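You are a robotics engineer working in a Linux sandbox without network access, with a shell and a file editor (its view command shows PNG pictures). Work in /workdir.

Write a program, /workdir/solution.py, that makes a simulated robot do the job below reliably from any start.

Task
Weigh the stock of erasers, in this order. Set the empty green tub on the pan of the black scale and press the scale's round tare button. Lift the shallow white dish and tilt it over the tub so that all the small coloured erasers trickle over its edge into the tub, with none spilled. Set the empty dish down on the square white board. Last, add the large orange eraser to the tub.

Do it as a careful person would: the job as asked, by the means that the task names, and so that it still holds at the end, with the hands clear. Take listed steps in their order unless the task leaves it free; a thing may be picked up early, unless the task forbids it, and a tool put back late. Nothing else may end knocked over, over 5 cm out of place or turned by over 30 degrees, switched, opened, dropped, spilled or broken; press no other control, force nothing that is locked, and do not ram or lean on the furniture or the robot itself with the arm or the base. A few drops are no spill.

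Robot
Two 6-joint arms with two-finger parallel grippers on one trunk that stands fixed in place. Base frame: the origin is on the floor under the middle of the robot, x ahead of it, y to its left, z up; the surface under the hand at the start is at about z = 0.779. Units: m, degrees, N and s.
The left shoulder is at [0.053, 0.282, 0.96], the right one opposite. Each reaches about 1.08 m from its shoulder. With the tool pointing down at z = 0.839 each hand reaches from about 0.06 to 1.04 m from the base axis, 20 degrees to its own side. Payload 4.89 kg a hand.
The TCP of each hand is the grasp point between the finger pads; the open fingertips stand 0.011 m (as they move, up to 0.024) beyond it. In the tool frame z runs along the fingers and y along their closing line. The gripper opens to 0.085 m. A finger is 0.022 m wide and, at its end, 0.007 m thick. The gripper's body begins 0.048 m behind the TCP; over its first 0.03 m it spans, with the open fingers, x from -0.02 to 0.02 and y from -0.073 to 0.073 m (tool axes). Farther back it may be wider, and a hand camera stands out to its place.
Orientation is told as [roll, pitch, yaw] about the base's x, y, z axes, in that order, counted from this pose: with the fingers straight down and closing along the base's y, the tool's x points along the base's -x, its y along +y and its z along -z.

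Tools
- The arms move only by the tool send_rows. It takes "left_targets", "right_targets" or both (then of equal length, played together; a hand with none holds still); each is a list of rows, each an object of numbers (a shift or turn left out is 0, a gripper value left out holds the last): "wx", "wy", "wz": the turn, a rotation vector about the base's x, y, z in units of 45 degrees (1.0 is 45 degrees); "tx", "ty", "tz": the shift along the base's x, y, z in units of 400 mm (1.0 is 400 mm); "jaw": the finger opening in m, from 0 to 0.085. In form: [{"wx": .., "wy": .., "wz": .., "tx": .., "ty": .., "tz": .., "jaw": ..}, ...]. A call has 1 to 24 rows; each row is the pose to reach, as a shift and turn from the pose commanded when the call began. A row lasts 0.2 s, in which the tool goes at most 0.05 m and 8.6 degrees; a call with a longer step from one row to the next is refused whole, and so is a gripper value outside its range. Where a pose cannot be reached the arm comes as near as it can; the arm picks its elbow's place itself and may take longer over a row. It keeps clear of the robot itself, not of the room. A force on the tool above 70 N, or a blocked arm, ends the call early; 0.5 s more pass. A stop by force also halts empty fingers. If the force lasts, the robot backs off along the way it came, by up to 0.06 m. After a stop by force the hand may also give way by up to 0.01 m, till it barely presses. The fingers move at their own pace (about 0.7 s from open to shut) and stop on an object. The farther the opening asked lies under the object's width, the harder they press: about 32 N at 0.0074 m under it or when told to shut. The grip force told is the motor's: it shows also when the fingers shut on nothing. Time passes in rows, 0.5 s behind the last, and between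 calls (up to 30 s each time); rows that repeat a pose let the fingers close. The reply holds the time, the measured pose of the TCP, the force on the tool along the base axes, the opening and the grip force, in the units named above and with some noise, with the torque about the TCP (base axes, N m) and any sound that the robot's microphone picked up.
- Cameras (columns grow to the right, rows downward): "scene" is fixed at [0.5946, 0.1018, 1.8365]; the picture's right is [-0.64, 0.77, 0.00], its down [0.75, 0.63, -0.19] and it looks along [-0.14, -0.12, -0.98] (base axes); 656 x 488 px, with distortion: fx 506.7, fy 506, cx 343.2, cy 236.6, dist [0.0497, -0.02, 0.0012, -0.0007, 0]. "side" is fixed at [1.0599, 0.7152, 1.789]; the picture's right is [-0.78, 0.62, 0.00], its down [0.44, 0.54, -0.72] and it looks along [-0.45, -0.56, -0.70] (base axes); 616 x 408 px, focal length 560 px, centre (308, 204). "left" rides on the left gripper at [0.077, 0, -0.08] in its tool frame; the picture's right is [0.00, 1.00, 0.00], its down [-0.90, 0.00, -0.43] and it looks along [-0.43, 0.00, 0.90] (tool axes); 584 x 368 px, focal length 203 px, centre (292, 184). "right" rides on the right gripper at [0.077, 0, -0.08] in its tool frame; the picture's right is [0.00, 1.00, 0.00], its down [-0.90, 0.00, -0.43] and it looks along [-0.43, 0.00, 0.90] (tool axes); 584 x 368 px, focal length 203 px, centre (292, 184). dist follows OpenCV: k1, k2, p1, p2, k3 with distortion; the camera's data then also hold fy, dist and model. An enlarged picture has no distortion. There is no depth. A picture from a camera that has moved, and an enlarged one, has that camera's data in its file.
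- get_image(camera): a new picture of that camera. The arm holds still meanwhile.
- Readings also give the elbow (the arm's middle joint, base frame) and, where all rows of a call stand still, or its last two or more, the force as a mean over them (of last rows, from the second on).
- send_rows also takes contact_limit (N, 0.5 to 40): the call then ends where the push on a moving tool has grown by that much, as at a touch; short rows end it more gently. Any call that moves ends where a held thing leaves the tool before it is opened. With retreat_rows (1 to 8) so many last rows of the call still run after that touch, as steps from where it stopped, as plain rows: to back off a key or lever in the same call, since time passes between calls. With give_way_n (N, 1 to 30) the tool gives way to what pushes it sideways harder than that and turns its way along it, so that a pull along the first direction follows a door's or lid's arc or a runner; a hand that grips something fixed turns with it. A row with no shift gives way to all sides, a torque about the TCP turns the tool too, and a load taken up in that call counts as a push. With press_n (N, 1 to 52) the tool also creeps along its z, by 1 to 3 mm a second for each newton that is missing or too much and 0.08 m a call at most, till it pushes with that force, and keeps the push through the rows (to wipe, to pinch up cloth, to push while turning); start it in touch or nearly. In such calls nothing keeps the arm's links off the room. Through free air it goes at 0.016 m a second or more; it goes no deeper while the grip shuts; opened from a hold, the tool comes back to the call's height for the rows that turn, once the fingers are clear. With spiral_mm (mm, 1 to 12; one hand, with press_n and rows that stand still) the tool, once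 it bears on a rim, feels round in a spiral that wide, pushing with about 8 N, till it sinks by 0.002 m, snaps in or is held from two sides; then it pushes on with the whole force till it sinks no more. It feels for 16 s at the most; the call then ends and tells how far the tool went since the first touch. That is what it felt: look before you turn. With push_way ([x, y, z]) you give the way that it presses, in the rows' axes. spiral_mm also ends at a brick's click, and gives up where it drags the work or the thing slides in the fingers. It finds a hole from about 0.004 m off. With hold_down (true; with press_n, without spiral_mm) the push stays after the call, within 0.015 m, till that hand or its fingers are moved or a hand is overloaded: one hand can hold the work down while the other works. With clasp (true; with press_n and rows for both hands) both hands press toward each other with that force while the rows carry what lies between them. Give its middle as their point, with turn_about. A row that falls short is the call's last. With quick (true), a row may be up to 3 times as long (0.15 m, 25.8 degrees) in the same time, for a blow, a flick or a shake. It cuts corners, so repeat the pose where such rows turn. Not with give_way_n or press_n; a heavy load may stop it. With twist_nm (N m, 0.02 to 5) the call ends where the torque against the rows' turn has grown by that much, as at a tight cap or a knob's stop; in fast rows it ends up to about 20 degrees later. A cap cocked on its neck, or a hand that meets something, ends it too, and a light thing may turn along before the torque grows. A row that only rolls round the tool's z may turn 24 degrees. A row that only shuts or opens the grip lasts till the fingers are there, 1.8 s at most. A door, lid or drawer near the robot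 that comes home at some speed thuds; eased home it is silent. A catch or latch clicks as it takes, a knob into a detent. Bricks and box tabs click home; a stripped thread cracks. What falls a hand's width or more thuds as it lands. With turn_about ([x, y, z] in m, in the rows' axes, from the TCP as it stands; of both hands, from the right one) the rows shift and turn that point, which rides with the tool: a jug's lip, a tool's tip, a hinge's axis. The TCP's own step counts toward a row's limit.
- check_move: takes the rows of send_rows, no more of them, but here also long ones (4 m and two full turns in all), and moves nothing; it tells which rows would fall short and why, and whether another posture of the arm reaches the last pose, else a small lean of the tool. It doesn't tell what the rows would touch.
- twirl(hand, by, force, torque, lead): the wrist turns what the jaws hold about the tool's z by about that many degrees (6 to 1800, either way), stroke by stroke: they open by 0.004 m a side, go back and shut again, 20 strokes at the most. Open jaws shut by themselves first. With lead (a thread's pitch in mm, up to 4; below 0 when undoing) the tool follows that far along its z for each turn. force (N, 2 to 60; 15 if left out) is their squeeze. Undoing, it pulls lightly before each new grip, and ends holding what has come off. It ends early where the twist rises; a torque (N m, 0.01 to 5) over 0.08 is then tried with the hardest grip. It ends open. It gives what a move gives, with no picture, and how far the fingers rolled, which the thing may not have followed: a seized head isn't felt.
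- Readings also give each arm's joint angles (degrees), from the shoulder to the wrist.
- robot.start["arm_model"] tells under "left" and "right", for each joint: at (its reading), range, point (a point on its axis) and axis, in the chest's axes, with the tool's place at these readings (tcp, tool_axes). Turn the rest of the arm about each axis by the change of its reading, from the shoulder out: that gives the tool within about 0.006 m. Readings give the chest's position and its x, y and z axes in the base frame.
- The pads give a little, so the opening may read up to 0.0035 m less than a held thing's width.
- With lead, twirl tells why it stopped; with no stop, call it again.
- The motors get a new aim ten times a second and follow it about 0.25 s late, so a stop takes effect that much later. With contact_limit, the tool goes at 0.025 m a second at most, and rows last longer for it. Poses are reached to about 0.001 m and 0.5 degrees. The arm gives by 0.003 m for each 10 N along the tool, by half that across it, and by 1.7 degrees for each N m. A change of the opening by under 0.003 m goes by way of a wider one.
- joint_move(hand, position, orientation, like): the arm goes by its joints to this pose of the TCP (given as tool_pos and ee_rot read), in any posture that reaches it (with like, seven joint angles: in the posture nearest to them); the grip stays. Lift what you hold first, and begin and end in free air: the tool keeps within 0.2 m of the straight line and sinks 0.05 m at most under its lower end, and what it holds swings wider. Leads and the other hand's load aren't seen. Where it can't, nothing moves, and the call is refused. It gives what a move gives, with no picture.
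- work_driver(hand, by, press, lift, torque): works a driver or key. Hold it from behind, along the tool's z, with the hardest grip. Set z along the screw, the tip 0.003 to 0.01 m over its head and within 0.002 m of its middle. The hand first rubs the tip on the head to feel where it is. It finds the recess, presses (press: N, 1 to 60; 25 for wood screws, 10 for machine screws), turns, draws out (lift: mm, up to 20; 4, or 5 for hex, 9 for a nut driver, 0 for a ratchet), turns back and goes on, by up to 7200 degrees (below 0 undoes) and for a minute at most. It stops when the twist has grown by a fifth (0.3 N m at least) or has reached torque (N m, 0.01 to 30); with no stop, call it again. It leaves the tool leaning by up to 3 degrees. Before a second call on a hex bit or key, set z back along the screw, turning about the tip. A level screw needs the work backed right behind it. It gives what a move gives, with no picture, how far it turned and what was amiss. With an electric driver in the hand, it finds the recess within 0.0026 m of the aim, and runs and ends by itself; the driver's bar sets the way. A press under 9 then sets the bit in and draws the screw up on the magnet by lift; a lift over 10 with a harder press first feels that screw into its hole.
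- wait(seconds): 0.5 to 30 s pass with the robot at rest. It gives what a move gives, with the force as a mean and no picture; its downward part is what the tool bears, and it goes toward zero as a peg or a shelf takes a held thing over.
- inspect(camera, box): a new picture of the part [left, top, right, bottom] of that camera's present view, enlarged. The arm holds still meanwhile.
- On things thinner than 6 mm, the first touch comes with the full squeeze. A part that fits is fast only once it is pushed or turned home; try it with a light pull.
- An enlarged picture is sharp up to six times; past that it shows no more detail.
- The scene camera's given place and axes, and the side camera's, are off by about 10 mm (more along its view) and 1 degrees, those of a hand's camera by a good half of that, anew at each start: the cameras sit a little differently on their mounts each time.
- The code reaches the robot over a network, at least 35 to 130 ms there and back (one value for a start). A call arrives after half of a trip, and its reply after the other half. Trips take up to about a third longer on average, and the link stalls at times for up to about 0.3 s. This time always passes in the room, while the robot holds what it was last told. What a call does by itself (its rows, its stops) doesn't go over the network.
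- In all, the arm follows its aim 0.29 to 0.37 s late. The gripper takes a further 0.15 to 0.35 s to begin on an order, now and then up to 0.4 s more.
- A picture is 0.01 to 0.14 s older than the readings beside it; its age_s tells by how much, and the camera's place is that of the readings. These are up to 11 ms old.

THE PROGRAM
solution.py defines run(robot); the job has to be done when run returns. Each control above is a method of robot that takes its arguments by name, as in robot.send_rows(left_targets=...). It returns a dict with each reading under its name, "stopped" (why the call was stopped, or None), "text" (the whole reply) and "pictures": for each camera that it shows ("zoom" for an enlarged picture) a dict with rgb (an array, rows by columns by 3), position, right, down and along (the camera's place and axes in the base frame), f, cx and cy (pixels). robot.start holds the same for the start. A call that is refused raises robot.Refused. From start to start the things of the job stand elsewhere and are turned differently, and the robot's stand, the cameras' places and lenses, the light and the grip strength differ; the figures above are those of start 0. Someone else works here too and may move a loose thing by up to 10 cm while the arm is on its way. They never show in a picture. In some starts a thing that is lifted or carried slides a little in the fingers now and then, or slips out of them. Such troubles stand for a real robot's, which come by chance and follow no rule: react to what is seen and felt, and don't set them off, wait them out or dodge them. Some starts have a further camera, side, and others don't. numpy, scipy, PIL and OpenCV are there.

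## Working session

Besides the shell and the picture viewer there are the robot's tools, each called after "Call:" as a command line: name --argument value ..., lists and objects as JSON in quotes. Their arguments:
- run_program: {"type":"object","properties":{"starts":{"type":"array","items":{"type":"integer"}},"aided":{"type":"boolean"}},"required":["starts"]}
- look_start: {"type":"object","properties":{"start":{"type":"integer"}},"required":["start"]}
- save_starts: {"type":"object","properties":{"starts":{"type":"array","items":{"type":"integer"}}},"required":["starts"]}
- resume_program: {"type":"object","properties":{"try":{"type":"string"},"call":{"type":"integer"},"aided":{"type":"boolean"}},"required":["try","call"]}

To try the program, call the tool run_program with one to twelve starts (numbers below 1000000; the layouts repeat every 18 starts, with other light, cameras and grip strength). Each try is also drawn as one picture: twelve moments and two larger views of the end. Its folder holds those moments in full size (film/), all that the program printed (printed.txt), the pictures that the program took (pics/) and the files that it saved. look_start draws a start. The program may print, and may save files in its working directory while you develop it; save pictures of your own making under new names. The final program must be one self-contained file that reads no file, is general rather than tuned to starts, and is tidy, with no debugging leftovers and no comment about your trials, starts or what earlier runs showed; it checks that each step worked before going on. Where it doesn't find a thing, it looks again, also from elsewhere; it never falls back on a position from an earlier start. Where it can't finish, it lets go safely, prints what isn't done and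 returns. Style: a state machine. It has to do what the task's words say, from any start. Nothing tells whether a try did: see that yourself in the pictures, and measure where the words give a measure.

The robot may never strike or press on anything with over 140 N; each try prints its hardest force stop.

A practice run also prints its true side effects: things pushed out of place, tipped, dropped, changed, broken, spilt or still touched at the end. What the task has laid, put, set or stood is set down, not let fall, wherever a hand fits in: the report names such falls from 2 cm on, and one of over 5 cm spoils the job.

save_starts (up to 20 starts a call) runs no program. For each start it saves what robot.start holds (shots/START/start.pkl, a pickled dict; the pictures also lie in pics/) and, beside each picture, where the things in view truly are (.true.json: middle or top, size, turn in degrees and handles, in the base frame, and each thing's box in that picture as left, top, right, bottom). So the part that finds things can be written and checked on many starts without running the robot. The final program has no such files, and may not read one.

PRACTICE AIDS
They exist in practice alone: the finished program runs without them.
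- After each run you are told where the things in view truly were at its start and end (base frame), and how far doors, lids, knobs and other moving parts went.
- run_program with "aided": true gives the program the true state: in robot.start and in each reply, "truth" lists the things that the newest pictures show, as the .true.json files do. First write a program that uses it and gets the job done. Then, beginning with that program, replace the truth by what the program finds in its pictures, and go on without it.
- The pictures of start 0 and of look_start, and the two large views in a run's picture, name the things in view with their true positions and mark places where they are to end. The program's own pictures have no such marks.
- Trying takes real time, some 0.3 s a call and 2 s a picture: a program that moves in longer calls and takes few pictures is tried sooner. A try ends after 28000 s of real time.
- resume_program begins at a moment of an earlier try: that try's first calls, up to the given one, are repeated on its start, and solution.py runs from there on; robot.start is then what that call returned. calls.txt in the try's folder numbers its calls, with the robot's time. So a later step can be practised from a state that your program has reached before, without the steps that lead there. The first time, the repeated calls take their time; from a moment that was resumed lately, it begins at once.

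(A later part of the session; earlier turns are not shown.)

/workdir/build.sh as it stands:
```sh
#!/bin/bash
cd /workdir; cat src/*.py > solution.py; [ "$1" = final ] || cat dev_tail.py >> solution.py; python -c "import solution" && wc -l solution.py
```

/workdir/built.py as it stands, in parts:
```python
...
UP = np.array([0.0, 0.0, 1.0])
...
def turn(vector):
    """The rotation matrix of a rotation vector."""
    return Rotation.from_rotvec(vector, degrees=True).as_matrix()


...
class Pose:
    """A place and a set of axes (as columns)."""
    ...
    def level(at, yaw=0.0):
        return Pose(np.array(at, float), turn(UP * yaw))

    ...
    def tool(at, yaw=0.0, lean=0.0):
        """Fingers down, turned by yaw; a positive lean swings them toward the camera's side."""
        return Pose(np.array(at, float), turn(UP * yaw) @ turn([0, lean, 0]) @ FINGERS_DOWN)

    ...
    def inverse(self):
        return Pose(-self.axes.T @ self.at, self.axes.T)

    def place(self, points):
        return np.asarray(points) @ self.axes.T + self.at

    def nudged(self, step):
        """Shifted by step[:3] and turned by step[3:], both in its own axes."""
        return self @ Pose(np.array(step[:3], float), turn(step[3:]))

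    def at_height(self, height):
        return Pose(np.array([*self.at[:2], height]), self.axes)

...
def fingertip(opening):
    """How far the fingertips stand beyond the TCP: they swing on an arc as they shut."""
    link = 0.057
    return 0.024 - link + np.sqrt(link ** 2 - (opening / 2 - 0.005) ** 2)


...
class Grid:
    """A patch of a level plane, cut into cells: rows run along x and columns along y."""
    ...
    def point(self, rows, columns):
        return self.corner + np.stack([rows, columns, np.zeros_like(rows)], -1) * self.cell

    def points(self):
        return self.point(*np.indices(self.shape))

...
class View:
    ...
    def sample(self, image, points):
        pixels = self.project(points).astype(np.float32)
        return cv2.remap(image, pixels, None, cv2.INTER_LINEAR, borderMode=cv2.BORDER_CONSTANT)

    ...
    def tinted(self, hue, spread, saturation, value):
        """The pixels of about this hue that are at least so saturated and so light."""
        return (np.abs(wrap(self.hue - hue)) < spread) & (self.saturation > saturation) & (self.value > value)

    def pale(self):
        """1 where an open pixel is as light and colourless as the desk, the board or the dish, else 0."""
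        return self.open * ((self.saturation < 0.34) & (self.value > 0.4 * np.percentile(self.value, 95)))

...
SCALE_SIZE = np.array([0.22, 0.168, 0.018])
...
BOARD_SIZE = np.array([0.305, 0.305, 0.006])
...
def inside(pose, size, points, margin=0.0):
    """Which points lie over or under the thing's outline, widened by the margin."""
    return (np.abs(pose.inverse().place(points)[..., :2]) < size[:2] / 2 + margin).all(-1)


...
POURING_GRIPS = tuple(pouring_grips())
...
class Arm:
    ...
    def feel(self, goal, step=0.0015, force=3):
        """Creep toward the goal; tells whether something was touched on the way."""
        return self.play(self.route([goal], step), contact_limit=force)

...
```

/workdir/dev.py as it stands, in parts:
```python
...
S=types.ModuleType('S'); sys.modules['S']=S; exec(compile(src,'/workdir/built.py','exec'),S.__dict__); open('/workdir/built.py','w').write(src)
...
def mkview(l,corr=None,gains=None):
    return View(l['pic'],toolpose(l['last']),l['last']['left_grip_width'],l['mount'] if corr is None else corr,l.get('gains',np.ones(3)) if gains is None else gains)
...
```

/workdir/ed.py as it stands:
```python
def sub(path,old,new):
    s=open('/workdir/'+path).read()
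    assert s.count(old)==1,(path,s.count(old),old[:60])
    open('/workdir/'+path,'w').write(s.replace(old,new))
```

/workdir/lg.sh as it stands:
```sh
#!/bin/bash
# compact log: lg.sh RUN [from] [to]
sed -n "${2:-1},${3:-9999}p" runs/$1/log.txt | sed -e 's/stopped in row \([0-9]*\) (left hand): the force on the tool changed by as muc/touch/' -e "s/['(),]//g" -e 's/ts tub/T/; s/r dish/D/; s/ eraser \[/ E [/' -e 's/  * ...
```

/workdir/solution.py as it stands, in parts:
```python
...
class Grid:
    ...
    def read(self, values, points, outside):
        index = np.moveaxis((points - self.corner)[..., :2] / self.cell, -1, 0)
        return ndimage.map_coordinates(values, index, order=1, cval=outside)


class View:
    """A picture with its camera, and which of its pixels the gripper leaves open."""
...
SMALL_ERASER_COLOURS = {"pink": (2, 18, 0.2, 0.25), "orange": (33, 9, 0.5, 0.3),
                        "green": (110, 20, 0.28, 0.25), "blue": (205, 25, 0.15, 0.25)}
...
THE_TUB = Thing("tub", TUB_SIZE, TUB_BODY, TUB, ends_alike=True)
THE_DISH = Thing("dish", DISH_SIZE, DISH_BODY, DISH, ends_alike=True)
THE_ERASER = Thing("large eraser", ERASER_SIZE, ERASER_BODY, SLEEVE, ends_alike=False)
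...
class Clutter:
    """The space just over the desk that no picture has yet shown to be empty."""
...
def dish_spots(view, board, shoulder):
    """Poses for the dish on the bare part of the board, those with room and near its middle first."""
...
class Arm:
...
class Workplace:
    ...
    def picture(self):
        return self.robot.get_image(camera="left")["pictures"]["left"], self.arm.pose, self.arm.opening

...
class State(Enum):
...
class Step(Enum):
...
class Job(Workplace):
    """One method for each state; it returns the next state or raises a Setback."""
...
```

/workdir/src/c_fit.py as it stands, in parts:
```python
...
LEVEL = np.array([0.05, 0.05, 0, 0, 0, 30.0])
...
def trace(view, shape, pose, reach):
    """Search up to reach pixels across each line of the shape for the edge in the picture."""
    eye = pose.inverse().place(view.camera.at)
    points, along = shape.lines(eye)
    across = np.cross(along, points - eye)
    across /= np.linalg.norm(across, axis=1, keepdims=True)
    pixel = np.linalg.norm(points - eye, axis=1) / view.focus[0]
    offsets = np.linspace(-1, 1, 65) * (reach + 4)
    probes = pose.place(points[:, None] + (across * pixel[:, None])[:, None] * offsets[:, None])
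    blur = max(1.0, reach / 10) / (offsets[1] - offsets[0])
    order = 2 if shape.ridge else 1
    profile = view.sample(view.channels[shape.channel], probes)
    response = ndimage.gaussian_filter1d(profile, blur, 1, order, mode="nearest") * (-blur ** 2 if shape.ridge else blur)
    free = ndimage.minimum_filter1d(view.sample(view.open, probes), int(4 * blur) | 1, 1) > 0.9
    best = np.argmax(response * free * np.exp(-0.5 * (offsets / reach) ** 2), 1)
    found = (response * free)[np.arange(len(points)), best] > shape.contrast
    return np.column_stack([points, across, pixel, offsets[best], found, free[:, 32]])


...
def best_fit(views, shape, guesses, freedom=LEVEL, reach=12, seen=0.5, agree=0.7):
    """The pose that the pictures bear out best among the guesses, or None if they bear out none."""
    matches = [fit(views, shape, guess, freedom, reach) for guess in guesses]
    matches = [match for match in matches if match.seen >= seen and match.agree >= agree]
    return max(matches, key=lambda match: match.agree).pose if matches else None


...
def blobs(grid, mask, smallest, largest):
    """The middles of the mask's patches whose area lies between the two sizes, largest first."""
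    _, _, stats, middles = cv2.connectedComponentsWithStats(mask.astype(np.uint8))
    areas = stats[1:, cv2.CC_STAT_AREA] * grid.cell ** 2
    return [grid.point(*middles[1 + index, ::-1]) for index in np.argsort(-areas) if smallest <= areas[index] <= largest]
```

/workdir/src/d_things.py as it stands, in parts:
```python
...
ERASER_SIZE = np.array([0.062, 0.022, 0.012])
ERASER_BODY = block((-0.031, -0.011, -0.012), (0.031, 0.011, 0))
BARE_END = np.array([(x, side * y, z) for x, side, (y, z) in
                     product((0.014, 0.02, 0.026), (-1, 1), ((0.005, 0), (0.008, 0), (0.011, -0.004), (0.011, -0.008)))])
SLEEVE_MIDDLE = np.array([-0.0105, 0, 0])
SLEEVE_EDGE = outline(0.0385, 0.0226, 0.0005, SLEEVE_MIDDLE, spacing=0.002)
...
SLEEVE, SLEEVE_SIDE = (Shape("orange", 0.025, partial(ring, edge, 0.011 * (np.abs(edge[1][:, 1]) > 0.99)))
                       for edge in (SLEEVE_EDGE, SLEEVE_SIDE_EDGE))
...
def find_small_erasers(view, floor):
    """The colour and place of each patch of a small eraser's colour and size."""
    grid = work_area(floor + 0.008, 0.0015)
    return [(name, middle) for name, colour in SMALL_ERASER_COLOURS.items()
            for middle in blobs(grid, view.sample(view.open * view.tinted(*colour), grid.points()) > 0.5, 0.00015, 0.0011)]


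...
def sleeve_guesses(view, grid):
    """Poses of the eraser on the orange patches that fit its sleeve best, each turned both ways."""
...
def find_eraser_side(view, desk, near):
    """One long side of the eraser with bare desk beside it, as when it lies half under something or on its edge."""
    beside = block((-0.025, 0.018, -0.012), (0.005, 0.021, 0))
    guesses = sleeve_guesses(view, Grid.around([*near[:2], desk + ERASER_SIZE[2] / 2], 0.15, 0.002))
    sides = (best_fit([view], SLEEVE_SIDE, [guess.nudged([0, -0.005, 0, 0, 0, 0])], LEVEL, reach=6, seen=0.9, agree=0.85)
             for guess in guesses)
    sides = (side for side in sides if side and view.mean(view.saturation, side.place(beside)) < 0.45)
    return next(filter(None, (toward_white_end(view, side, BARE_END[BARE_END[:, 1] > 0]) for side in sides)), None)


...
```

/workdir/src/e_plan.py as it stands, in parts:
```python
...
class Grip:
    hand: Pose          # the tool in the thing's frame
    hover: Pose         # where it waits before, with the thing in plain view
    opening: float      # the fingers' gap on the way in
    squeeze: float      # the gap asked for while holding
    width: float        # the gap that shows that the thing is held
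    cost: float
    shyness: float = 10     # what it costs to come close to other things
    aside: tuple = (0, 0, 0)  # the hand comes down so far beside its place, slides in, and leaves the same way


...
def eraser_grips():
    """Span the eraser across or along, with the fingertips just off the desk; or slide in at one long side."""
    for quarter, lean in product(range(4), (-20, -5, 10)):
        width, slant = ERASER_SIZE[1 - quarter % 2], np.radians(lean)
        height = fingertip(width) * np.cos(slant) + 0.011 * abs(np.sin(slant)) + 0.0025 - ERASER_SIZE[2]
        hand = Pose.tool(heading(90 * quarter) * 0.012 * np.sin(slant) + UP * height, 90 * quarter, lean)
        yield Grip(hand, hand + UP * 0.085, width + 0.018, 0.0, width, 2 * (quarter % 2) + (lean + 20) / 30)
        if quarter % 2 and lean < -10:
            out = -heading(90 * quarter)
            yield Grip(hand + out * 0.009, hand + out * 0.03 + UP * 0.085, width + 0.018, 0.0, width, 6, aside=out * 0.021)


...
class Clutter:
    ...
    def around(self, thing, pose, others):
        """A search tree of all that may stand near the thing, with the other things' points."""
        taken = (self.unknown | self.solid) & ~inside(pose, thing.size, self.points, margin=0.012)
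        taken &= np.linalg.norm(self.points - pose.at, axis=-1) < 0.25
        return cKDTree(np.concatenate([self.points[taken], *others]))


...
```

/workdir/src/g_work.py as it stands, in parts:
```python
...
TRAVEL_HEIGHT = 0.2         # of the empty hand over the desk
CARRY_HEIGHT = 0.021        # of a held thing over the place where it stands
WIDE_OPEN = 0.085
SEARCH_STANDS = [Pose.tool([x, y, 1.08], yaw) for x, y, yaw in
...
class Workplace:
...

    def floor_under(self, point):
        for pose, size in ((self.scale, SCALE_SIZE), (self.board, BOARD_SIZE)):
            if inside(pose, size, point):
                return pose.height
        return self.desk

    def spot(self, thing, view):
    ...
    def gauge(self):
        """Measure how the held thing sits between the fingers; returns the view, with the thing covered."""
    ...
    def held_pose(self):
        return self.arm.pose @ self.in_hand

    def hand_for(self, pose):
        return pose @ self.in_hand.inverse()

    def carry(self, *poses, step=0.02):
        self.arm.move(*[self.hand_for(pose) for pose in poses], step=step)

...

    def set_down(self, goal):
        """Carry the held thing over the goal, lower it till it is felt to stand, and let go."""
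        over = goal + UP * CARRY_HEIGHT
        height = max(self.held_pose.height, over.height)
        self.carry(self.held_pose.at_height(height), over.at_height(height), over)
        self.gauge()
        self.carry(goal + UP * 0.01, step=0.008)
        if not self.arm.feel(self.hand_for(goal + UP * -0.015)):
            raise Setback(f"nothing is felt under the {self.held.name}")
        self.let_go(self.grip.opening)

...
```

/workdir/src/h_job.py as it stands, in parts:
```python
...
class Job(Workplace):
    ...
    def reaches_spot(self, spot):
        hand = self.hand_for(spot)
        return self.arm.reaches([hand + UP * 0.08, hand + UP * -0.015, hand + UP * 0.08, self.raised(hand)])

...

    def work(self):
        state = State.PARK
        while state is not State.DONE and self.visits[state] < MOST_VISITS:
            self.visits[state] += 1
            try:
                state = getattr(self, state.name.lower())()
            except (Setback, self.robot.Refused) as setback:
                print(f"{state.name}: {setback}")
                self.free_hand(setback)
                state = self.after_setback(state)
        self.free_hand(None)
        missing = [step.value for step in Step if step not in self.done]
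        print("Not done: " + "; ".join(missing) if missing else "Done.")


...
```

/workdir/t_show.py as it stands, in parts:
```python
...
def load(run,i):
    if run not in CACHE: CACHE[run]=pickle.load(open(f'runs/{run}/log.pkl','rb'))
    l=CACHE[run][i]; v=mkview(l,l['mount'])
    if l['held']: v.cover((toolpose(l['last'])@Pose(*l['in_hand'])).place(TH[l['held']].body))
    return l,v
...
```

View /workdir/v/a.png

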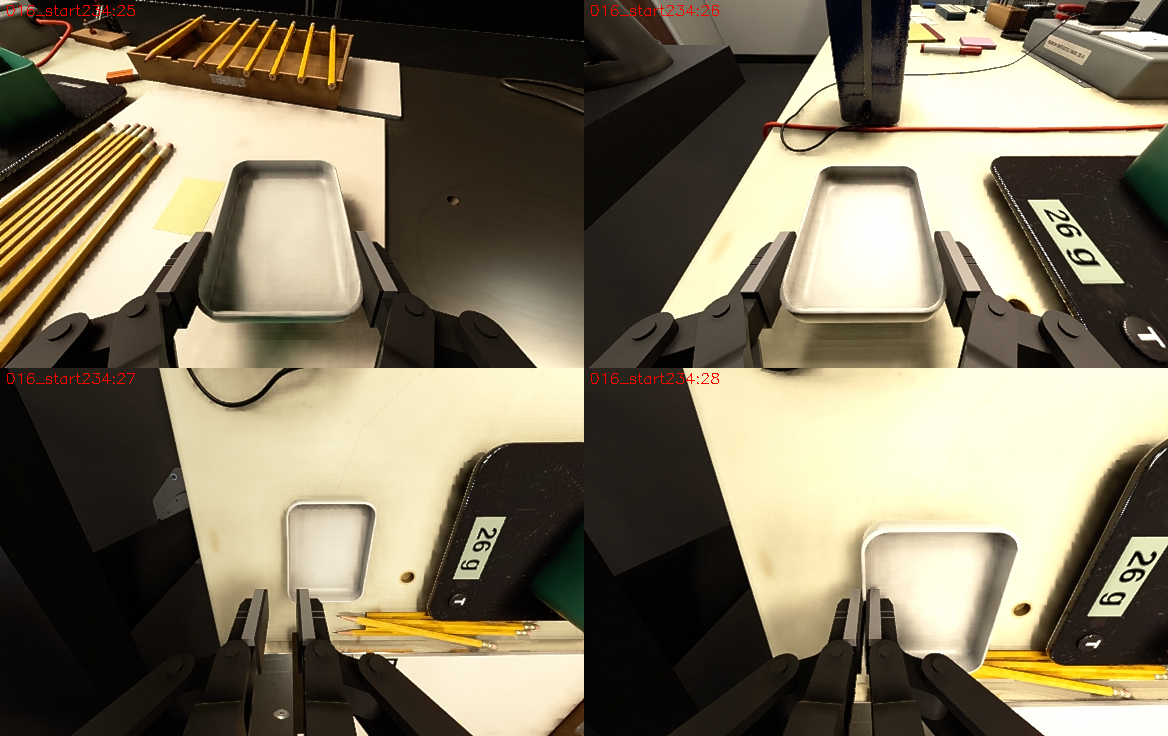

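```bash
cd /workdir && sed -n 80,110p runs/016_start234/calls.txt | cut -c1-200; python - <<'E'
import pickle,numpy as np
L=pickle.load(open('runs/016_start234/log.pkl','rb'))
for i in (17,18,24,25,26,27,28):
    l=L[i]['last']; print(i,l['left_tool_pos'],l['left_ee_rot'],l['left_joint angles'],l['left_elbow'])
    print('   ',[(t['name'][-8:],t['centre']) for t in L[i]['truth'] if 'pencil' in t['name'] and t['centre'][0]<0.7][:7])
E
```

```text
80 129.7 s check_move
81 129.7 s check_move
82 129.8 s check_move
83 129.9 s check_move
84 129.9 s check_move
85 134.4 s send_rows
86 134.5 s get_image
87 135.6 s send_rows
88 136.9 s send_rows
89 142.2 s send_rows
90 142.3 s get_image
91 143.8 s send_rows
92 144.7 s send_rows
93 146.6 s send_rows
94 148.7 s send_rows
95 148.9 s check_move
96 152.0 s send_rows
97 154.1 s send_rows
98 154.2 s get_image
99 156.6 s send_rows
100 161.5 s send_rows
101 163.2 s send_rows
102 164.9 s send_rows
103 164.9 s get_image
104 165.1 s check_move
105 168.2 s send_rows
106 169.9 s send_rows
107 172.0 s send_rows
108 172.3 s check_move
109 173.8 s send_rows
110 177.8 s send_rows
17 [0.4198, 0.1549, 0.7993] [0.1, 55.0, -90.3] [39.1, 35.3, 0.0, 105.1, 98.8, 129.8, -35.6] [0.248, 0.262, 1.3084]
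    [('d pencil', [0.569, 0.032, 0.789]), ('d pencil', [0.571, 0.012, 0.789]), ('d pencil', [0.575, 0.003, 0.789]), ('d pencil', [0.574, -0.006, 0.789])]
18 [0.6308, 0.0765, 0.8625] [0.7, 54.0, -103.0] [35.2, 46.8, 0.0, 74.0, 94.2, 138.9, -55.8] [0.3086, 0.2368, 1.2518]
    [('d pencil', [0.569, 0.032, 0.789]), ('d pencil', [0.571, 0.012, 0.789]), ('d pencil', [0.575, 0.003, 0.789]), ('d pencil', [0.574, -0.006, 0.789]), ('d pencil', [0.574, -0.014, 0.789])]
24 [0.6315, 0.0777, 0.8606] [0.3, 56.9, -103.0] [35.5, 48.3, 0.0, 72.3, 90.4, 140.9, -52.9] [0.3139, 0.2301, 1.2442]
    [('d pencil', [0.569, 0.032, 0.789]), ('d pencil', [0.571, 0.012, 0.789]), ('d pencil', [0.575, 0.003, 0.789]), ('d pencil', [0.574, -0.006, 0.789]), ('d pencil', [0.574, -0.014, 0.789])]
25 [0.5643, -0.1908, 0.8247] [0.3, 62.3, -163.2] [55.5, 60.1, 0.0, 76.8, 167.5, 147.3, -125.0] [0.2647, 0.1115, 1.171]
    [('d pencil', [0.559, -0.055, 0.789]), ('d pencil', [0.556, -0.034, 0.789]), ('d pencil', [0.574, -0.014, 0.789]), ('d pencil', [0.574, -0.006, 0.789]), ('d pencil', [0.575, 0.003, 0.789])]
26 [0.4194, 0.1522, 0.8013] [0.3, 67.6, -90.0] [41.2, 42.1, 0.0, 97.3, 81.5, 134.4, -23.6] [0.2684, 0.2278, 1.2781]
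    [('d pencil', [0.526, 0.082, 0.778]), ('d pencil', [0.531, 0.066, 0.764]), ('d pencil', [0.567, 0.092, 0.764]), ('d pencil', [0.565, 0.077, 0.771]), ('d pencil', [0.57, 0.085, 0.771]), ('d pencil', [0.568, 0.074, 0.764])]
27 [0.3831, 0.1792, 0.8711] [-0.4, 0.0, -90.6] [17.2, -0.2, 0.0, 134.0, 133.4, 89.9, -73.4] [0.0557, 0.4142, 1.3844]
    [('d pencil', [0.526, 0.082, 0.778]), ('harpener', [0.423, 0.391, 0.84]), ('d pencil', [0.531, 0.066, 0.764]), ('d pencil', [0.567, 0.092, 0.764]), ('d pencil', [0.565, 0.077, 0.771])]
28 [0.3857, 0.1752, 0.8166] [0.1, 0.0, -90.1] [17.7, 8.3, 0.0, 137.0, 145.3, 90.0, -72.4] [0.1148, 0.3929, 1.3791]
    [('d pencil', [0.526, 0.082, 0.778]), ('d pencil', [0.531, 0.066, 0.764]), ('d pencil', [0.567, 0.092, 0.764]), ('d pencil', [0.565, 0.077, 0.771]), ('d pencil', [0.57, 0.085, 0.771])]
```

```bash
cd /workdir && cp -r src src_v3 && python - <<'E'
from ed import sub
sub('src/g_work.py','''CARRY_HEIGHT = 0.021        # of a held thing over the place where it stands
''','''CARRY_HEIGHT = 0.021        # of a held thing over what it crosses
LOWEST_LEAN = 57            # of a hand that sets something down
''')
sub('src/g_work.py','''    def floor_under(self, point):
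        for pose, size in ((self.scale, SCALE_SIZE), (self.board, BOARD_SIZE)):
            if inside(pose, size, point):
                return pose.height
        return self.desk
''','''    def floor_under(self, points, margin=0.0):
        """The height of the highest surface under or within the margin of the points."""
        slabs = ((self.scale, SCALE_SIZE), (self.board, BOARD_SIZE))
        return max([self.desk] + [slab.height for slab, size in slabs if inside(slab, size, points, margin).any()])
''')
sub('src/g_work.py','''    def set_down(self, goal):
        """Carry the held thing over the goal, lower it till it is felt to stand, and let go."""
        over = goal + UP * CARRY_HEIGHT
        height = max(self.held_pose.height, over.height)
        self.carry(self.held_pose.at_height(height), over.at_height(height), over)
        self.gauge()
        self.carry(goal + UP * 0.01, step=0.008)
        if not self.arm.feel(self.hand_for(goal + UP * -0.015)):
''','''    def touchdown(self, goal):
        """The held thing as it meets the goal: level, unless it has sagged more than the hand can make up for."""
        pose = goal.nudged([0, 0, 0, 0, max(0, 180 - self.hand_for(goal).tilt - LOWEST_LEAN), 0])
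        return pose + UP * (goal.place(self.held.body) - pose.place(self.held.body))[:, 2].max()

    def set_down(self, goal):
        """Carry the held thing over the goal, lower it till it is felt to stand, and let go."""
        over = self.touchdown(goal) + UP * CARRY_HEIGHT
        crossed = self.floor_under(np.linspace(self.held_pose.at, goal.at), margin=self.held.size[0] / 2)
        height = max(self.held_pose.height, over.height + max(0, crossed - self.floor_under(goal.at)))
        self.carry(self.held_pose.at_height(height), over.at_height(height), over)
        self.gauge()
        self.carry(self.touchdown(goal) + UP * 0.01, step=0.008)
        if not self.arm.feel(self.hand_for(self.touchdown(goal) + UP * -0.015)):
''')
sub('src/h_job.py','''        hand = self.hand_for(spot)
        return''','''        hand = self.hand_for(self.touchdown(spot))
        return''')
E
./build.sh && python - <<'E'
import numpy as np, solution as S
class J(S.Workplace):
    def __init__(s): pass
j=J(); j.held=S.THE_DISH; j.grip=S.POURING_GRIPS[0]
for sl in (8,0,-4,-12,-16):
    h=j.grip.hand.inverse(); j.in_hand=S.Pose(h.at,S.turn([0,sl,0])@h.axes)
    g=S.Pose.level([0.6,-0.17,0.805],20); t=j.touchdown(g)
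    print(sl,180-j.hand_for(g).tilt,180-j.hand_for(t).tilt,t.tilt,t.at,t.place(S.DISH_BODY)[:,2].min())
E
grep -n "eraser" runs/014_start202/log.txt | grep -v pic | head -30; grep -c "" runs/014_start202/calls.txt
```

```text
1411 solution.py
8 47.00000000000003 47.00000000000003 8.537736462515939e-07 [ 0.6   -0.17   0.805] 0.785
0 55.000000000000014 55.000000000000014 8.537736462515939e-07 [ 0.6   -0.17   0.805] 0.785
-4 59.0 57.000000000000014 2.0000000000001297 [ 0.6        -0.17        0.80674497] 0.7850121834596181
-12 67.0 57.000000000000014 10.000000000000012 [ 0.6        -0.17        0.81368241] 0.7853038449397558
-16 71.0 56.999999999999986 14.000000000000027 [ 0.6        -0.17        0.81709609] 0.7855940854744802
14:  27.4    spot ('large eraser', None)
15:  27.4    spot ('large eraser', '[0.8562, 0.1282, 0.7739] y6 t0')
45: 107.2    erasers_in_dish ['blue', 'green', 'orange', 'pink']
65: 136.0    erasers_in_dish []
79: 158.0 == add_eraser
81: 160.7    spot ('large eraser', '[0.8588, 0.1286, 0.7722] y6 t0')
82: 160.7    choose_grip ('large eraser', 9, [-20.0, -2.0, -84.0])
84: 165.6    spot ('large eraser', '[0.8597, 0.129, 0.7722] y6 t0')
85: 180.3    free_hand ("Dropped('the fingers are 0.0001 apart, so the large eraser is not held right')",)
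106: 194.6 == add_eraser
108: 198.1    spot ('large eraser', None)
110: 202.0    spot ('large eraser', None)
112: 207.5    spot ('large eraser', None)
114: 211.0    spot ('large eraser', None)
116: 215.2    spot ('large eraser', None)
118: 219.4    spot ('large eraser', None)
120: 221.7    free_hand ("Setback('the large eraser is nowhere to be seen')",)
141: 233.9 == add_eraser
143: 237.4    spot ('large eraser', None)
145: 241.5    spot ('large eraser', None)
147: 247.1    spot ('large eraser', None)
149: 250.6    spot ('large eraser', None)
151: 254.6    spot ('large eraser', None)
153: 258.8    spot ('large eraser', None)
155: 261.3    free_hand ("Setback('the large eraser is nowhere to be seen')",)
176: 273.3 == add_eraser
178: 276.7    spot ('large eraser', None)
180: 280.6    spot ('large eraser', None)
182: 286.2    spot ('large eraser', None)
184: 289.5    spot ('large eraser', None)
307
```

```bash
cd /workdir && python - <<'E'
from ed import sub
sub('src/g_work.py','''        return pose + UP * (goal.place(self.held.body) - pose.place(self.held.body))[:, 2].max()
''','''        return pose + UP * (goal.place(self.held.body)[:, 2].min() - pose.place(self.held.body)[:, 2].min())
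''')
E
cat > dev_resume.py <<'E'

# jump to the eraser after the survey (development only)
_survey = Job.survey
def _resumed(self):
    self.arm.shoulder = np.array(_SHOULDER)
    _survey(self)
    self.tub_is_empty = self.dish_is_full = False
    self.done |= {Step.TUB, Step.TARE, Step.POUR, Step.DISH}
    self.places[THE_ERASER] = Pose.level([0.8597, 0.129, 0.7722], 6)
    self.places[THE_DISH] = Pose.level(self.board.at + [0.02, -0.07, 0.02], 20)
    return State.ADD_ERASER
Job.survey = _resumed
Job.park = lambda self: State.SURVEY
_SHOULDER = [0.053, 0.282, 0.96]
def _init(self, robot, hand):
    self.robot, self.hand, self.reply = robot, hand, robot.start
    self.shoulder = np.array(_SHOULDER)
    if hand == "left" and "left_tool_pos" not in robot.start: self.reply = robot.wait(seconds=0.5)
Arm.__init__ = _init
E
./build.sh && cat dev_resume.py >> solution.py; grep -n " 1[89][0-9]\.[0-9] s" runs/014_start202/calls.txt | head -30
```

```text
1411 solution.py
102:102 180.3 s send_rows
103:103 180.4 s check_move
104:104 182.6 s send_rows
105:105 185.9 s send_rows
106:106 186.0 s get_image
107:107 186.7 s check_move
108:108 189.6 s send_rows
109:109 189.7 s get_image
110:110 190.2 s check_move
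111:111 194.6 s send_rows
112:112 194.7 s get_image
113:113 195.1 s check_move
114:114 198.1 s send_rows
115:115 198.2 s get_image
116:116 199.1 s check_move
```

Call:
resume_program --try "014_start202" --call 111 --aided true

```text
start 202: the program ran to its end; ended at 312 s after 61 calls; force stops 0; side effects: none; picture: runs/017_start202/film.png
truly, at the start (base frame, m): small parts tub middle [0.71, -0.183, 0.812], turned 6.0 degrees; kitchen scale pan top [0.708, 0.18, 0.778], turned -90.0 degrees; kitchen scale tare button middle [0.604, 0.125, 0.779], slid to -0.0 (shut 0.0, open 0.002); eraser dish middle [0.47, 0.18, 0.77], turned -90.0 degrees; small block eraser middle [0.458, 0.2, 0.768], turned -90.0 degrees; small block eraser middle [0.458, 0.16, 0.768], turned -90.0 degrees; small block eraser middle [0.484, 0.2, 0.768], turned -90.0 degrees; small block eraser middle [0.484, 0.16, 0.768], turned -90.0 degrees; square work board middle [0.662, -0.101, 0.782], turned -89.0 degrees; eraser middle [0.86, 0.128, 0.766], turned 6.0 degrees; electric pencil sharpener middle [0.473, 0.391, 0.84], turned -96.0 degrees; shavings bin middle [0.46, 0.403, 0.859], turned -96.0 degrees; unsharpened pencil middle [0.619, 0.032, 0.789], turned -176.0 degrees; small barrel plug middle [0.464, 0.337, 0.781], turned -6.0 degrees; unsharpened pencil middle [0.621, 0.012, 0.789], turned -177.0 degrees; kitchen scale middle [0.69, 0.18, 0.769], turned -90.0 degrees
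truly, at the end (base frame, m): small parts tub middle [0.705, 0.178, 0.805], turned 76.0 degrees; kitchen scale pan top [0.708, 0.18, 0.778], turned -90.0 degrees; kitchen scale tare button middle [0.604, 0.125, 0.779], slid to -0.0 (shut 0.0, open 0.002); eraser dish middle [0.689, -0.174, 0.795], turned -158.0 degrees; small block eraser middle [0.689, 0.174, 0.786], turned -104.0 degrees; small block eraser middle [0.697, 0.205, 0.786], turned 74.0 degrees; small block eraser middle [0.714, 0.165, 0.791], turned -103.0 degrees; small block eraser middle [0.72, 0.192, 0.786], turned 76.0 degrees; square work board middle [0.661, -0.101, 0.782], turned -89.0 degrees; eraser middle [0.695, 0.177, 0.801], turned 77.0 degrees; sticky note middle [0.65, -0.102, 0.785], turned -84.0 degrees; sharpened pencil middle [0.609, -0.055, 0.789], turned -174.0 degrees; sharpened pencil middle [0.606, -0.034, 0.789], turned -176.0 degrees; unsharpened pencil middle [0.902, -0.184, 0.82], turned -170.0 degrees; unsharpened pencil middle [0.904, -0.149, 0.82], turned -170.0 degrees; unsharpened pencil middle [0.624, -0.014, 0.789], turned -177.0 degrees
truly, parts that move: kitchen scale tare button slides from 0 (shut) to 2 (open) mm: -0 at the start, -0 to 1.4 on the way, -0 at the end
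Done.
```

```bash
cd /workdir && ./lg.sh 017_start202 1 400 | sed 's/T \[[^;]*;//; s/D \[[^;]*;//' | tail -45
```

```text
 219.3 spot dish None
 219.3 spot dish None
 219.3 spot dish None
 219.3 spot dish None
 219.3 spot dish None
 219.3 spot dish None
 219.3 spot large eraser None
 219.3 spot large eraser None
 219.3 spot large eraser None
 219.3 spot large eraser None
 219.3 spot large eraser None
 219.3 spot large eraser None
 219.3 spot large eraser None
 219.3 == add_eraser
 241.4 pic 7   E [0.885 0.076 0.766] y9.0 t0;
 241.4 spot large eraser None
 246.2 pic 8   E [0.885 0.076 0.766] y9.0 t0;
 246.2 spot large E [0.8834 0.0764 0.7738] y8 t0
 246.2 choose_grip large eraser 14 11 [-20.0 -3.0 -82.0]
 251.1 pic 9   E [0.885 0.076 0.766] y9.0 t0;
 251.1 spot large eraser None
 259.1 pic 10   E [0.885 0.076 0.766] y9.0 t0;
 259.1 spot large eraser None
 263.6 pic 11   E [0.885 0.076 0.766] y9.0 t0;
 263.6 spot large E [0.8835 0.0762 0.7738] y9 t0
 284.1 pic 12   E [0.882 0.096 0.784] y9.0 t1;
 284.1 gauge [0.8832 0.0866 0.7829] y9 t11 slide [-7.0 0.0 13.0] [-0.0 -11.0 0.0] 0.0616
 290.2 pic 13   E [0.697 0.182 0.874] y76.0 t11;
 290.2 gauge [0.7028 0.1814 0.8735] y75 t5 slide [-5.0 1.0 10.0] [0.0 -6.0 0.0] 0.0616
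 290.2 follow_tub True [0.7053 0.1801 0.8348] y76 t0
 291.7 stop touch [] [0.6858 0.181 0.8281] [0.5 0.9 1.4]
 300.7 == check_tub
 304.5 pic 14   E [0.695 0.177 0.801] y77.0 t26;
 304.5 spot tub [0.7042 0.1786 0.8348] y77 t0
 304.5 area 2 0
 304.5 area 33 967
 304.5 area 110 106
 304.5 area 205 384
 304.5 area 28 1564
 304.5 == check_dish
 304.5 check left hand would fall short: row 3 4 row 3: joint 3 at its end 1 is at the shoulder; short by 0.011 m and 1.0 degrees; no clear posture reaches the last pose
 309.0 pic 15   E [0.695 0.177 0.801] y77.0 t26;
 309.0 spot dish [0.689 -0.1726 0.8064] y22 t0
 311.6 free_hand None
 311.6 scale [0.6893 0.1803 0.7798] y0 t0 board [0.661 -0.0996 0.7864] y1 t0 visits {}
```

```bash
cd /workdir && sed -n 74,88p runs/016_start234/calls.txt; tail -1 runs/016_start234/log.txt; ./build.sh; python - <<'E'
import pickle,numpy as np, solution as S
from dev import *
L=pickle.load(open('runs/016_start234/log.pkl','rb'))
print([(i,l['tag']) for i,l in enumerate(L)][10:20])
l=L[15]; print(l['mount'].tolist(), l['gains'].tolist(), L[25]['in_hand'])
E
grep -n "def mkview" -A12 dev.py
```

```text
74 120.9 s get_image
75 124.0 s send_rows
76 124.1 s get_image
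77 129.4 s send_rows
78 129.5 s get_image
79 129.6 s check_move
80 129.7 s check_move
81 129.7 s check_move
82 129.8 s check_move
83 129.9 s check_move
84 129.9 s check_move
85 134.4 s send_rows
86 134.5 s get_image
87 135.6 s send_rows
88 136.9 s send_rows
 287.1 scale [0.6408, 0.181, 0.7782] y-0 t0 board [0.6113, -0.1002, 0.785] y1 t0 visits {'TAKE_DISH': 4, 'POUR': 2, 'PUT_DISH': 3, 'CHECK_TUB': 2}
1411 solution.py
[(10, 'place_tub'), (11, 'tare'), (12, 'tare'), (13, 'tare'), (14, 'take_dish'), (15, 'take_dish'), (16, 'take_dish'), (17, 'pour'), (18, 'pour'), (19, 'pour')]
[0.005419425736143585, -0.00298784119332162, 0.007007617003203495, 0.6394200251762284, 0.2931463822412738, 0.11055722171611777] [1.0, 1.014037243155546, 1.044596141648555] (array([0.0145, 0.0003, 0.0234]), array([[ 0.4652,  0.0024,  0.8852],
       [-0.0024, -1.    ,  0.0039],
       [ 0.8852, -0.004 , -0.4652]]))
7:def mkview(l,corr=None,gains=None):
8-    return View(l['pic'],toolpose(l['last']),l['last']['left_grip_width'],l['mount'] if corr is None else corr,l.get('gains',np.ones(3)) if gains is None else gains)
9-def survey_views(r):
10-    L=pickle.load(open(r+'/log.pkl','rb')); raw=[mkview(l,np.zeros(6),np.ones(3)) for l in L[:7]]
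11-    g=white_balance(raw); m=L[7]['mount'] if len(L)>7 else mount_correction(raw,np.array([0.6,0.1,0.78]))[0]
12-    return L,[mkview(l,m,g) for l in L[:7]],m,g
13-def tr(l,name):
14-    for t in l['truth']:
15-        if t['name']==name: return t
16-def save(ims,cols,path='/workdir/v/a.png'):
17-    ims=[(np.clip(i,0,1)*255).astype(np.uint8) if i.dtype!=np.uint8 else i for i in ims]
18-    ims=[np.dstack([i]*3) if i.ndim==2 else i for i in ims]
19-    h=max(i.shape[0] for i in ims); w=max(i.shape[1] for i in ims)
```

```bash
cd /workdir && python - <<'E' > /tmp/inj.py
import pickle,numpy as np, solution as S
from dev import *
L=pickle.load(open('runs/016_start234/log.pkl','rb'))
board=S.Pose.level([0.6113,-0.1002,0.785],1)
sp=S.dish_spots(mkview(L[14]),board,np.array([0.053,0.282,0.96]))[:200]
print("_SP =",[[*np.round(s.at,4).tolist(),round(s.yaw,1)] for s in sp])
print("_M,_G,_H =",L[15]['mount'].tolist(),",",L[15]['gains'].tolist(),",",[L[25]['in_hand'][0].tolist(),L[25]['in_hand'][1].tolist()])
print('''
def _resumed(self):
    self.mount, self.gains = np.array(_M), np.array(_G)
    self.scale, self.board, self.desk = Pose.level([0.6408, 0.181, 0.7782]), Pose.level([0.6113,-0.1002,0.785],1), 0.7602
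    self.clutter = Clutter([View(*self.picture(), self.mount, self.gains)], self.desk, self.scale, self.board)
    self.tub_is_empty = self.dish_is_full = False
    self.done |= {Step.TUB, Step.TARE}
    self.colours = set(SMALL_ERASER_COLOURS)
    self.spots = [Pose.level(s[:3], s[3]) for s in _SP]
    self.places = {THE_TUB: Pose.level([0.6553, 0.1798, 0.8332], 77), THE_DISH: Pose.level([0.42, 0.18, 0.78], 90), THE_ERASER: Pose.level([0.7972, 0.1526, 0.7722], -51)}
    self.homes = dict(self.places)
    self.held, self.grip, self.in_hand = THE_DISH, POURING_GRIPS[0], Pose(np.array(_H[0]), np.array(_H[1]))
    self.gauge()
    return State.PUT_DISH
Job.park = _resumed
def _init(self, robot, hand):
    self.robot, self.hand, self.reply = robot, hand, robot.start
    self.shoulder = np.array([0.053, 0.282, 0.96])
Arm.__init__ = _init
''')
E
cat /tmp/inj.py >> solution.py; python -c "import solution"
```

```text
(no output)
```

Call:
resume_program --try "016_start234" --call 85 --aided true

```text
start 234: the program ran to its end; ended at 199 s after 40 calls; force stops 0; side effects: none; picture: runs/018_start234/film.png
truly, at the start (base frame, m): small parts tub middle [0.512, -0.168, 0.812], turned 53.0 degrees; kitchen scale pan top [0.658, 0.18, 0.778], turned -90.0 degrees; kitchen scale tare button middle [0.554, 0.125, 0.779], slid to -0.0 (shut 0.0, open 0.002); eraser dish middle [0.42, 0.18, 0.77], turned -90.0 degrees; small block eraser middle [0.408, 0.2, 0.768], turned -90.0 degrees; small block eraser middle [0.408, 0.16, 0.768], turned -90.0 degrees; small block eraser middle [0.434, 0.2, 0.768], turned -90.0 degrees; small block eraser middle [0.434, 0.16, 0.768], turned -90.0 degrees; square work board middle [0.611, -0.101,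 0.782], turned -89.0 degrees; eraser middle [0.797, 0.152, 0.766], turned -51.0 degrees; sticky note middle [0.6, -0.102, 0.785], turned -84.0 degrees; sharpened pencil middle [0.559, -0.055, 0.789], turned -174.0 degrees; shavings bin middle [0.41, 0.403, 0.859], turned -96.0 degrees; electric pencil sharpener middle [0.423, 0.391, 0.84], turned -96.0 degrees; steel ruler middle [0.403, -0.071, 0.78], turned -90.0 degrees; sharpened pencil middle [0.556, -0.034, 0.789], turned -176.0 degrees
truly, at the end (base frame, m): small parts tub middle [0.656, 0.18, 0.805], turned 77.0 degrees; kitchen scale pan top [0.658, 0.18, 0.778], turned -90.0 degrees; kitchen scale tare button middle [0.554, 0.125, 0.779], slid to -0.0 (shut 0.0, open 0.002); eraser dish middle [0.654, -0.165, 0.795], turned -152.0 degrees; small block eraser middle [0.642, 0.173, 0.786], turned -107.0 degrees; small block eraser middle [0.649, 0.211, 0.786], turned 78.0 degrees; small block eraser middle [0.666, 0.167, 0.786], turned -103.0 degrees; small block eraser middle [0.674, 0.201, 0.786], turned 77.0 degrees; square work board middle [0.611, -0.101, 0.782], turned -89.0 degrees; eraser middle [0.655, 0.18, 0.797], turned -13.0 degrees; unsharpened pencil middle [0.847, -0.171, 0.82], turned -171.0 degrees; sticky note middle [0.6, -0.102, 0.785], turned -84.0 degrees; unsharpened pencil middle [0.85, -0.137, 0.82], turned -171.0 degrees; unsharpened pencil middle [0.847, -0.105, 0.82], turned -171.0 degrees; unsharpened pencil middle [0.847, -0.074, 0.82], turned -171.0 degrees; sharpened pencil middle [0.559, -0.055, 0.789], turned -174.0 degrees
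truly, parts that move: kitchen scale tare button slides from 0 (shut) to 2 (open) mm: -0 at the start, -0 to 1.5 on the way, -0 at the end; clamp lever turns from -3 (shut) to 75 (open) degrees: -0.5 at the start, -0.5 to -0.5 on the way, -0.5 at the end
Done.
```

```bash
cd /workdir && ./build.sh final && awk 'length>120{print FILENAME":"FNR": "length": "$0}' src/*.py; python -m pyflakes solution.py 2>&1 | head; python - <<'E'
import ast,re,collections
src=open('solution.py').read(); t=ast.parse(src)
names=collections.Counter(re.findall(r'[A-Za-z_]\w*',src))
for n in ast.walk(t):
    if isinstance(n,(ast.FunctionDef,ast.ClassDef)) and names[n.name]<2: print('unused def',n.name)
    if isinstance(n,ast.Name) and isinstance(n.ctx,ast.Store) and names[n.id]<2: print('unused var',n.id)
    if isinstance(n,ast.alias) and names[n.asname or n.name]<2: print('unused import',n.name)
    if isinstance(n,ast.Attribute) and isinstance(n.ctx,ast.Store) and names[n.attr]<2: print('unused attr',n.attr)
E
```

```text
1350 solution.py
src/c_fit.py:59: 121:     response = ndimage.gaussian_filter1d(profile, blur, 1, order, mode="nearest") * (-blur ** 2 if shape.ridge else blur)
src/c_fit.py:107: 121:     return [grid.point(*middles[1 + index, ::-1]) for index in np.argsort(-areas) if smallest <= areas[index] <= largest]
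src/d_things.py:19: 121:                      product((0.014, 0.02, 0.026), (-1, 1), ((0.005, 0), (0.008, 0), (0.011, -0.004), (0.011, -0.008)))])
src/d_things.py:111: 123:             for middle in blobs(grid, view.sample(view.open * view.tinted(*colour), grid.points()) > 0.5, 0.00015, 0.0011)]
src/d_things.py:171: 121:     sides = (best_fit([view], SLEEVE_SIDE, [guess.nudged([0, -0.005, 0, 0, 0, 0])], LEVEL, reach=6, seen=0.9, agree=0.85)
src/e_plan.py:21: 123:         upright = Pose.tool(out * (size[quarter % 2] - width) / 2 + UP * (fingertip(0) - depth), 90 * quarter + side, lean)
src/e_plan.py:42: 123:             yield Grip(hand + out * 0.009, hand + out * 0.03 + UP * 0.085, width + 0.018, 0.0, width, 6, aside=out * 0.021)
src/e_plan.py:83: 121:         pale, colourless = (view.sample(cv2.erode(mask, None), self.points) for mask in (view.pale(), view.colourless()))
python3.13: No module named pyflakes
unused def __matmul__
unused def __add__
unused def park
unused def survey
unused def place_tub
unused def take_dish
unused def return_dish
unused def put_dish
unused def check_tub
unused def add_eraser
unused def check_dish
```

```bash
cd /workdir && python - <<'E'
from ed import sub
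sub('src/c_fit.py','''    order = 2 if shape.ridge else 1
''','''    order, gain = (2, -blur ** 2) if shape.ridge else (1, blur)
''')
sub('src/c_fit.py','''mode="nearest") * (-blur ** 2 if shape.ridge else blur)''','''mode="nearest") * gain''')
sub('src/c_fit.py','''    areas = stats[1:, cv2.CC_STAT_AREA] * grid.cell ** 2
    return [grid.point(*middles[1 + index, ::-1]) for index in np.argsort(-areas) if smallest <= areas[index] <= largest]
''','''    areas, middles = stats[1:, cv2.CC_STAT_AREA] * grid.cell ** 2, middles[1:, ::-1]
    return [grid.point(*middles[index]) for index in np.argsort(-areas) if smallest <= areas[index] <= largest]
''')
sub('src/d_things.py','''BARE_END = np.array([(x, side * y, z) for x, side, (y, z) in
                     product((0.014, 0.02, 0.026), (-1, 1), ((0.005, 0), (0.008, 0), (0.011, -0.004), (0.011, -0.008)))])
''','''BARE_END = np.array([(x, side * y, z) for x, side in product((0.014, 0.02, 0.026), (-1, 1))
                     for y, z in ((0.005, 0), (0.008, 0), (0.011, -0.004), (0.011, -0.008))])
''')
sub('src/d_things.py','''    return [(name, middle) for name, colour in SMALL_ERASER_COLOURS.items()
            for middle in blobs(grid, view.sample(view.open * view.tinted(*colour), grid.points()) > 0.5, 0.00015, 0.0011)]
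''','''    maps = {name: view.sample(view.open * view.tinted(*colour), grid.points()) > 0.5
            for name, colour in SMALL_ERASER_COLOURS.items()}
    return [(name, middle) for name, mask in maps.items() for middle in blobs(grid, mask, 0.00015, 0.0011)]
''')
sub('src/d_things.py','''    guesses = sleeve_guesses(view, Grid.around([*near[:2], desk + ERASER_SIZE[2] / 2], 0.15, 0.002))
    sides = (best_fit([view], SLEEVE_SIDE, [guess.nudged([0, -0.005, 0, 0, 0, 0])], LEVEL, reach=6, seen=0.9, agree=0.85)
             for guess in guesses)
''','''    grid = Grid.around([*near[:2], desk + ERASER_SIZE[2] / 2], 0.15, 0.002)
    guesses = [guess.nudged([0, -0.005, 0, 0, 0, 0]) for guess in sleeve_guesses(view, grid)]
    sides = (best_fit([view], SLEEVE_SIDE, [guess], LEVEL, reach=6, seen=0.9, agree=0.85) for guess in guesses)
''')
sub('src/e_plan.py','''    hand: Pose          # the tool in the thing's frame
    hover: Pose         # where it waits before, with the thing in plain view
    opening: float      # the fingers' gap on the way in
    squeeze: float      # the gap asked for while holding
    width: float        # the gap that shows that the thing is held
    cost: float
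    shyness: float = 10     # what it costs to come close to other things
    aside: tuple = (0, 0, 0)  # the hand comes down so far beside its place, slides in, and leaves the same way
''','''    hand: Pose                  # the tool in the thing's frame
    hover: Pose                 # where it waits before, with the thing in plain view
    opening: float              # the fingers' gap on the way in
    squeeze: float              # the gap asked for while holding
    width: float                # the gap that shows that the thing is held
    cost: float                 # the cheapest grip is tried first
    shyness: float = 10         # what it costs to come close to other things
    aside: tuple = (0, 0, 0)    # the hand comes down so far beside its place, slides in, and leaves the same way
''')
sub('src/e_plan.py','''        upright = Pose.tool(out * (size[quarter % 2] - width) / 2 + UP * (fingertip(0) - depth), 90 * quarter + side, lean)
        hand = Pose(upright.at, turn(np.cross(UP, out) * slant) @ upright.axes)
''','''        at = out * (size[quarter % 2] - width) / 2 + UP * (fingertip(0) - depth)
        hand = Pose(at, turn(np.cross(UP, out) * slant) @ Pose.tool(at, 90 * quarter + side, lean).axes)
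''')
sub('src/e_plan.py','''        yield Grip(hand, hand + UP * 0.085, width + 0.018, 0.0, width, 2 * (quarter % 2) + (lean + 20) / 30)
''','''        hover, opening = hand + UP * 0.085, width + 0.018
        yield Grip(hand, hover, opening, 0.0, width, 2 * (quarter % 2) + (lean + 20) / 30)
''')
sub('src/e_plan.py','''            yield Grip(hand + out * 0.009, hand + out * 0.03 + UP * 0.085, width + 0.018, 0.0, width, 6, aside=out * 0.021)
''','''            yield Grip(hand + out * 0.009, hover + out * 0.03, opening, 0.0, width, 6, aside=out * 0.021)
''')
sub('src/e_plan.py','''        pale, colourless = (view.sample(cv2.erode(mask, None), self.points) for mask in (view.pale(), view.colourless()))
''','''        pale = view.sample(cv2.erode(view.pale(), None), self.points)
        colourless = view.sample(cv2.erode(view.colourless(), None), self.points)
''')
sub('src/h_job.py','''    def work(self):
        state = State.PARK
''','''    def work(self):
        actions = {State.PARK: self.park, State.SURVEY: self.survey, State.PLACE_TUB: self.place_tub,
                   State.TARE: self.tare, State.TAKE_DISH: self.take_dish, State.POUR: self.pour,
                   State.RETURN_DISH: self.return_dish, State.PUT_DISH: self.put_dish, State.CHECK_TUB: self.check_tub,
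                   State.ADD_ERASER: self.add_eraser, State.CHECK_DISH: self.check_dish}
        state = State.PARK
''')
sub('src/h_job.py','''getattr(self, state.name.lower())()''','''actions[state]()''')
E
./build.sh && awk 'length>120{print FILENAME":"FNR": "length": "$0}' src/*.py; python -c "import solution"
```

```text
1418 solution.py
```

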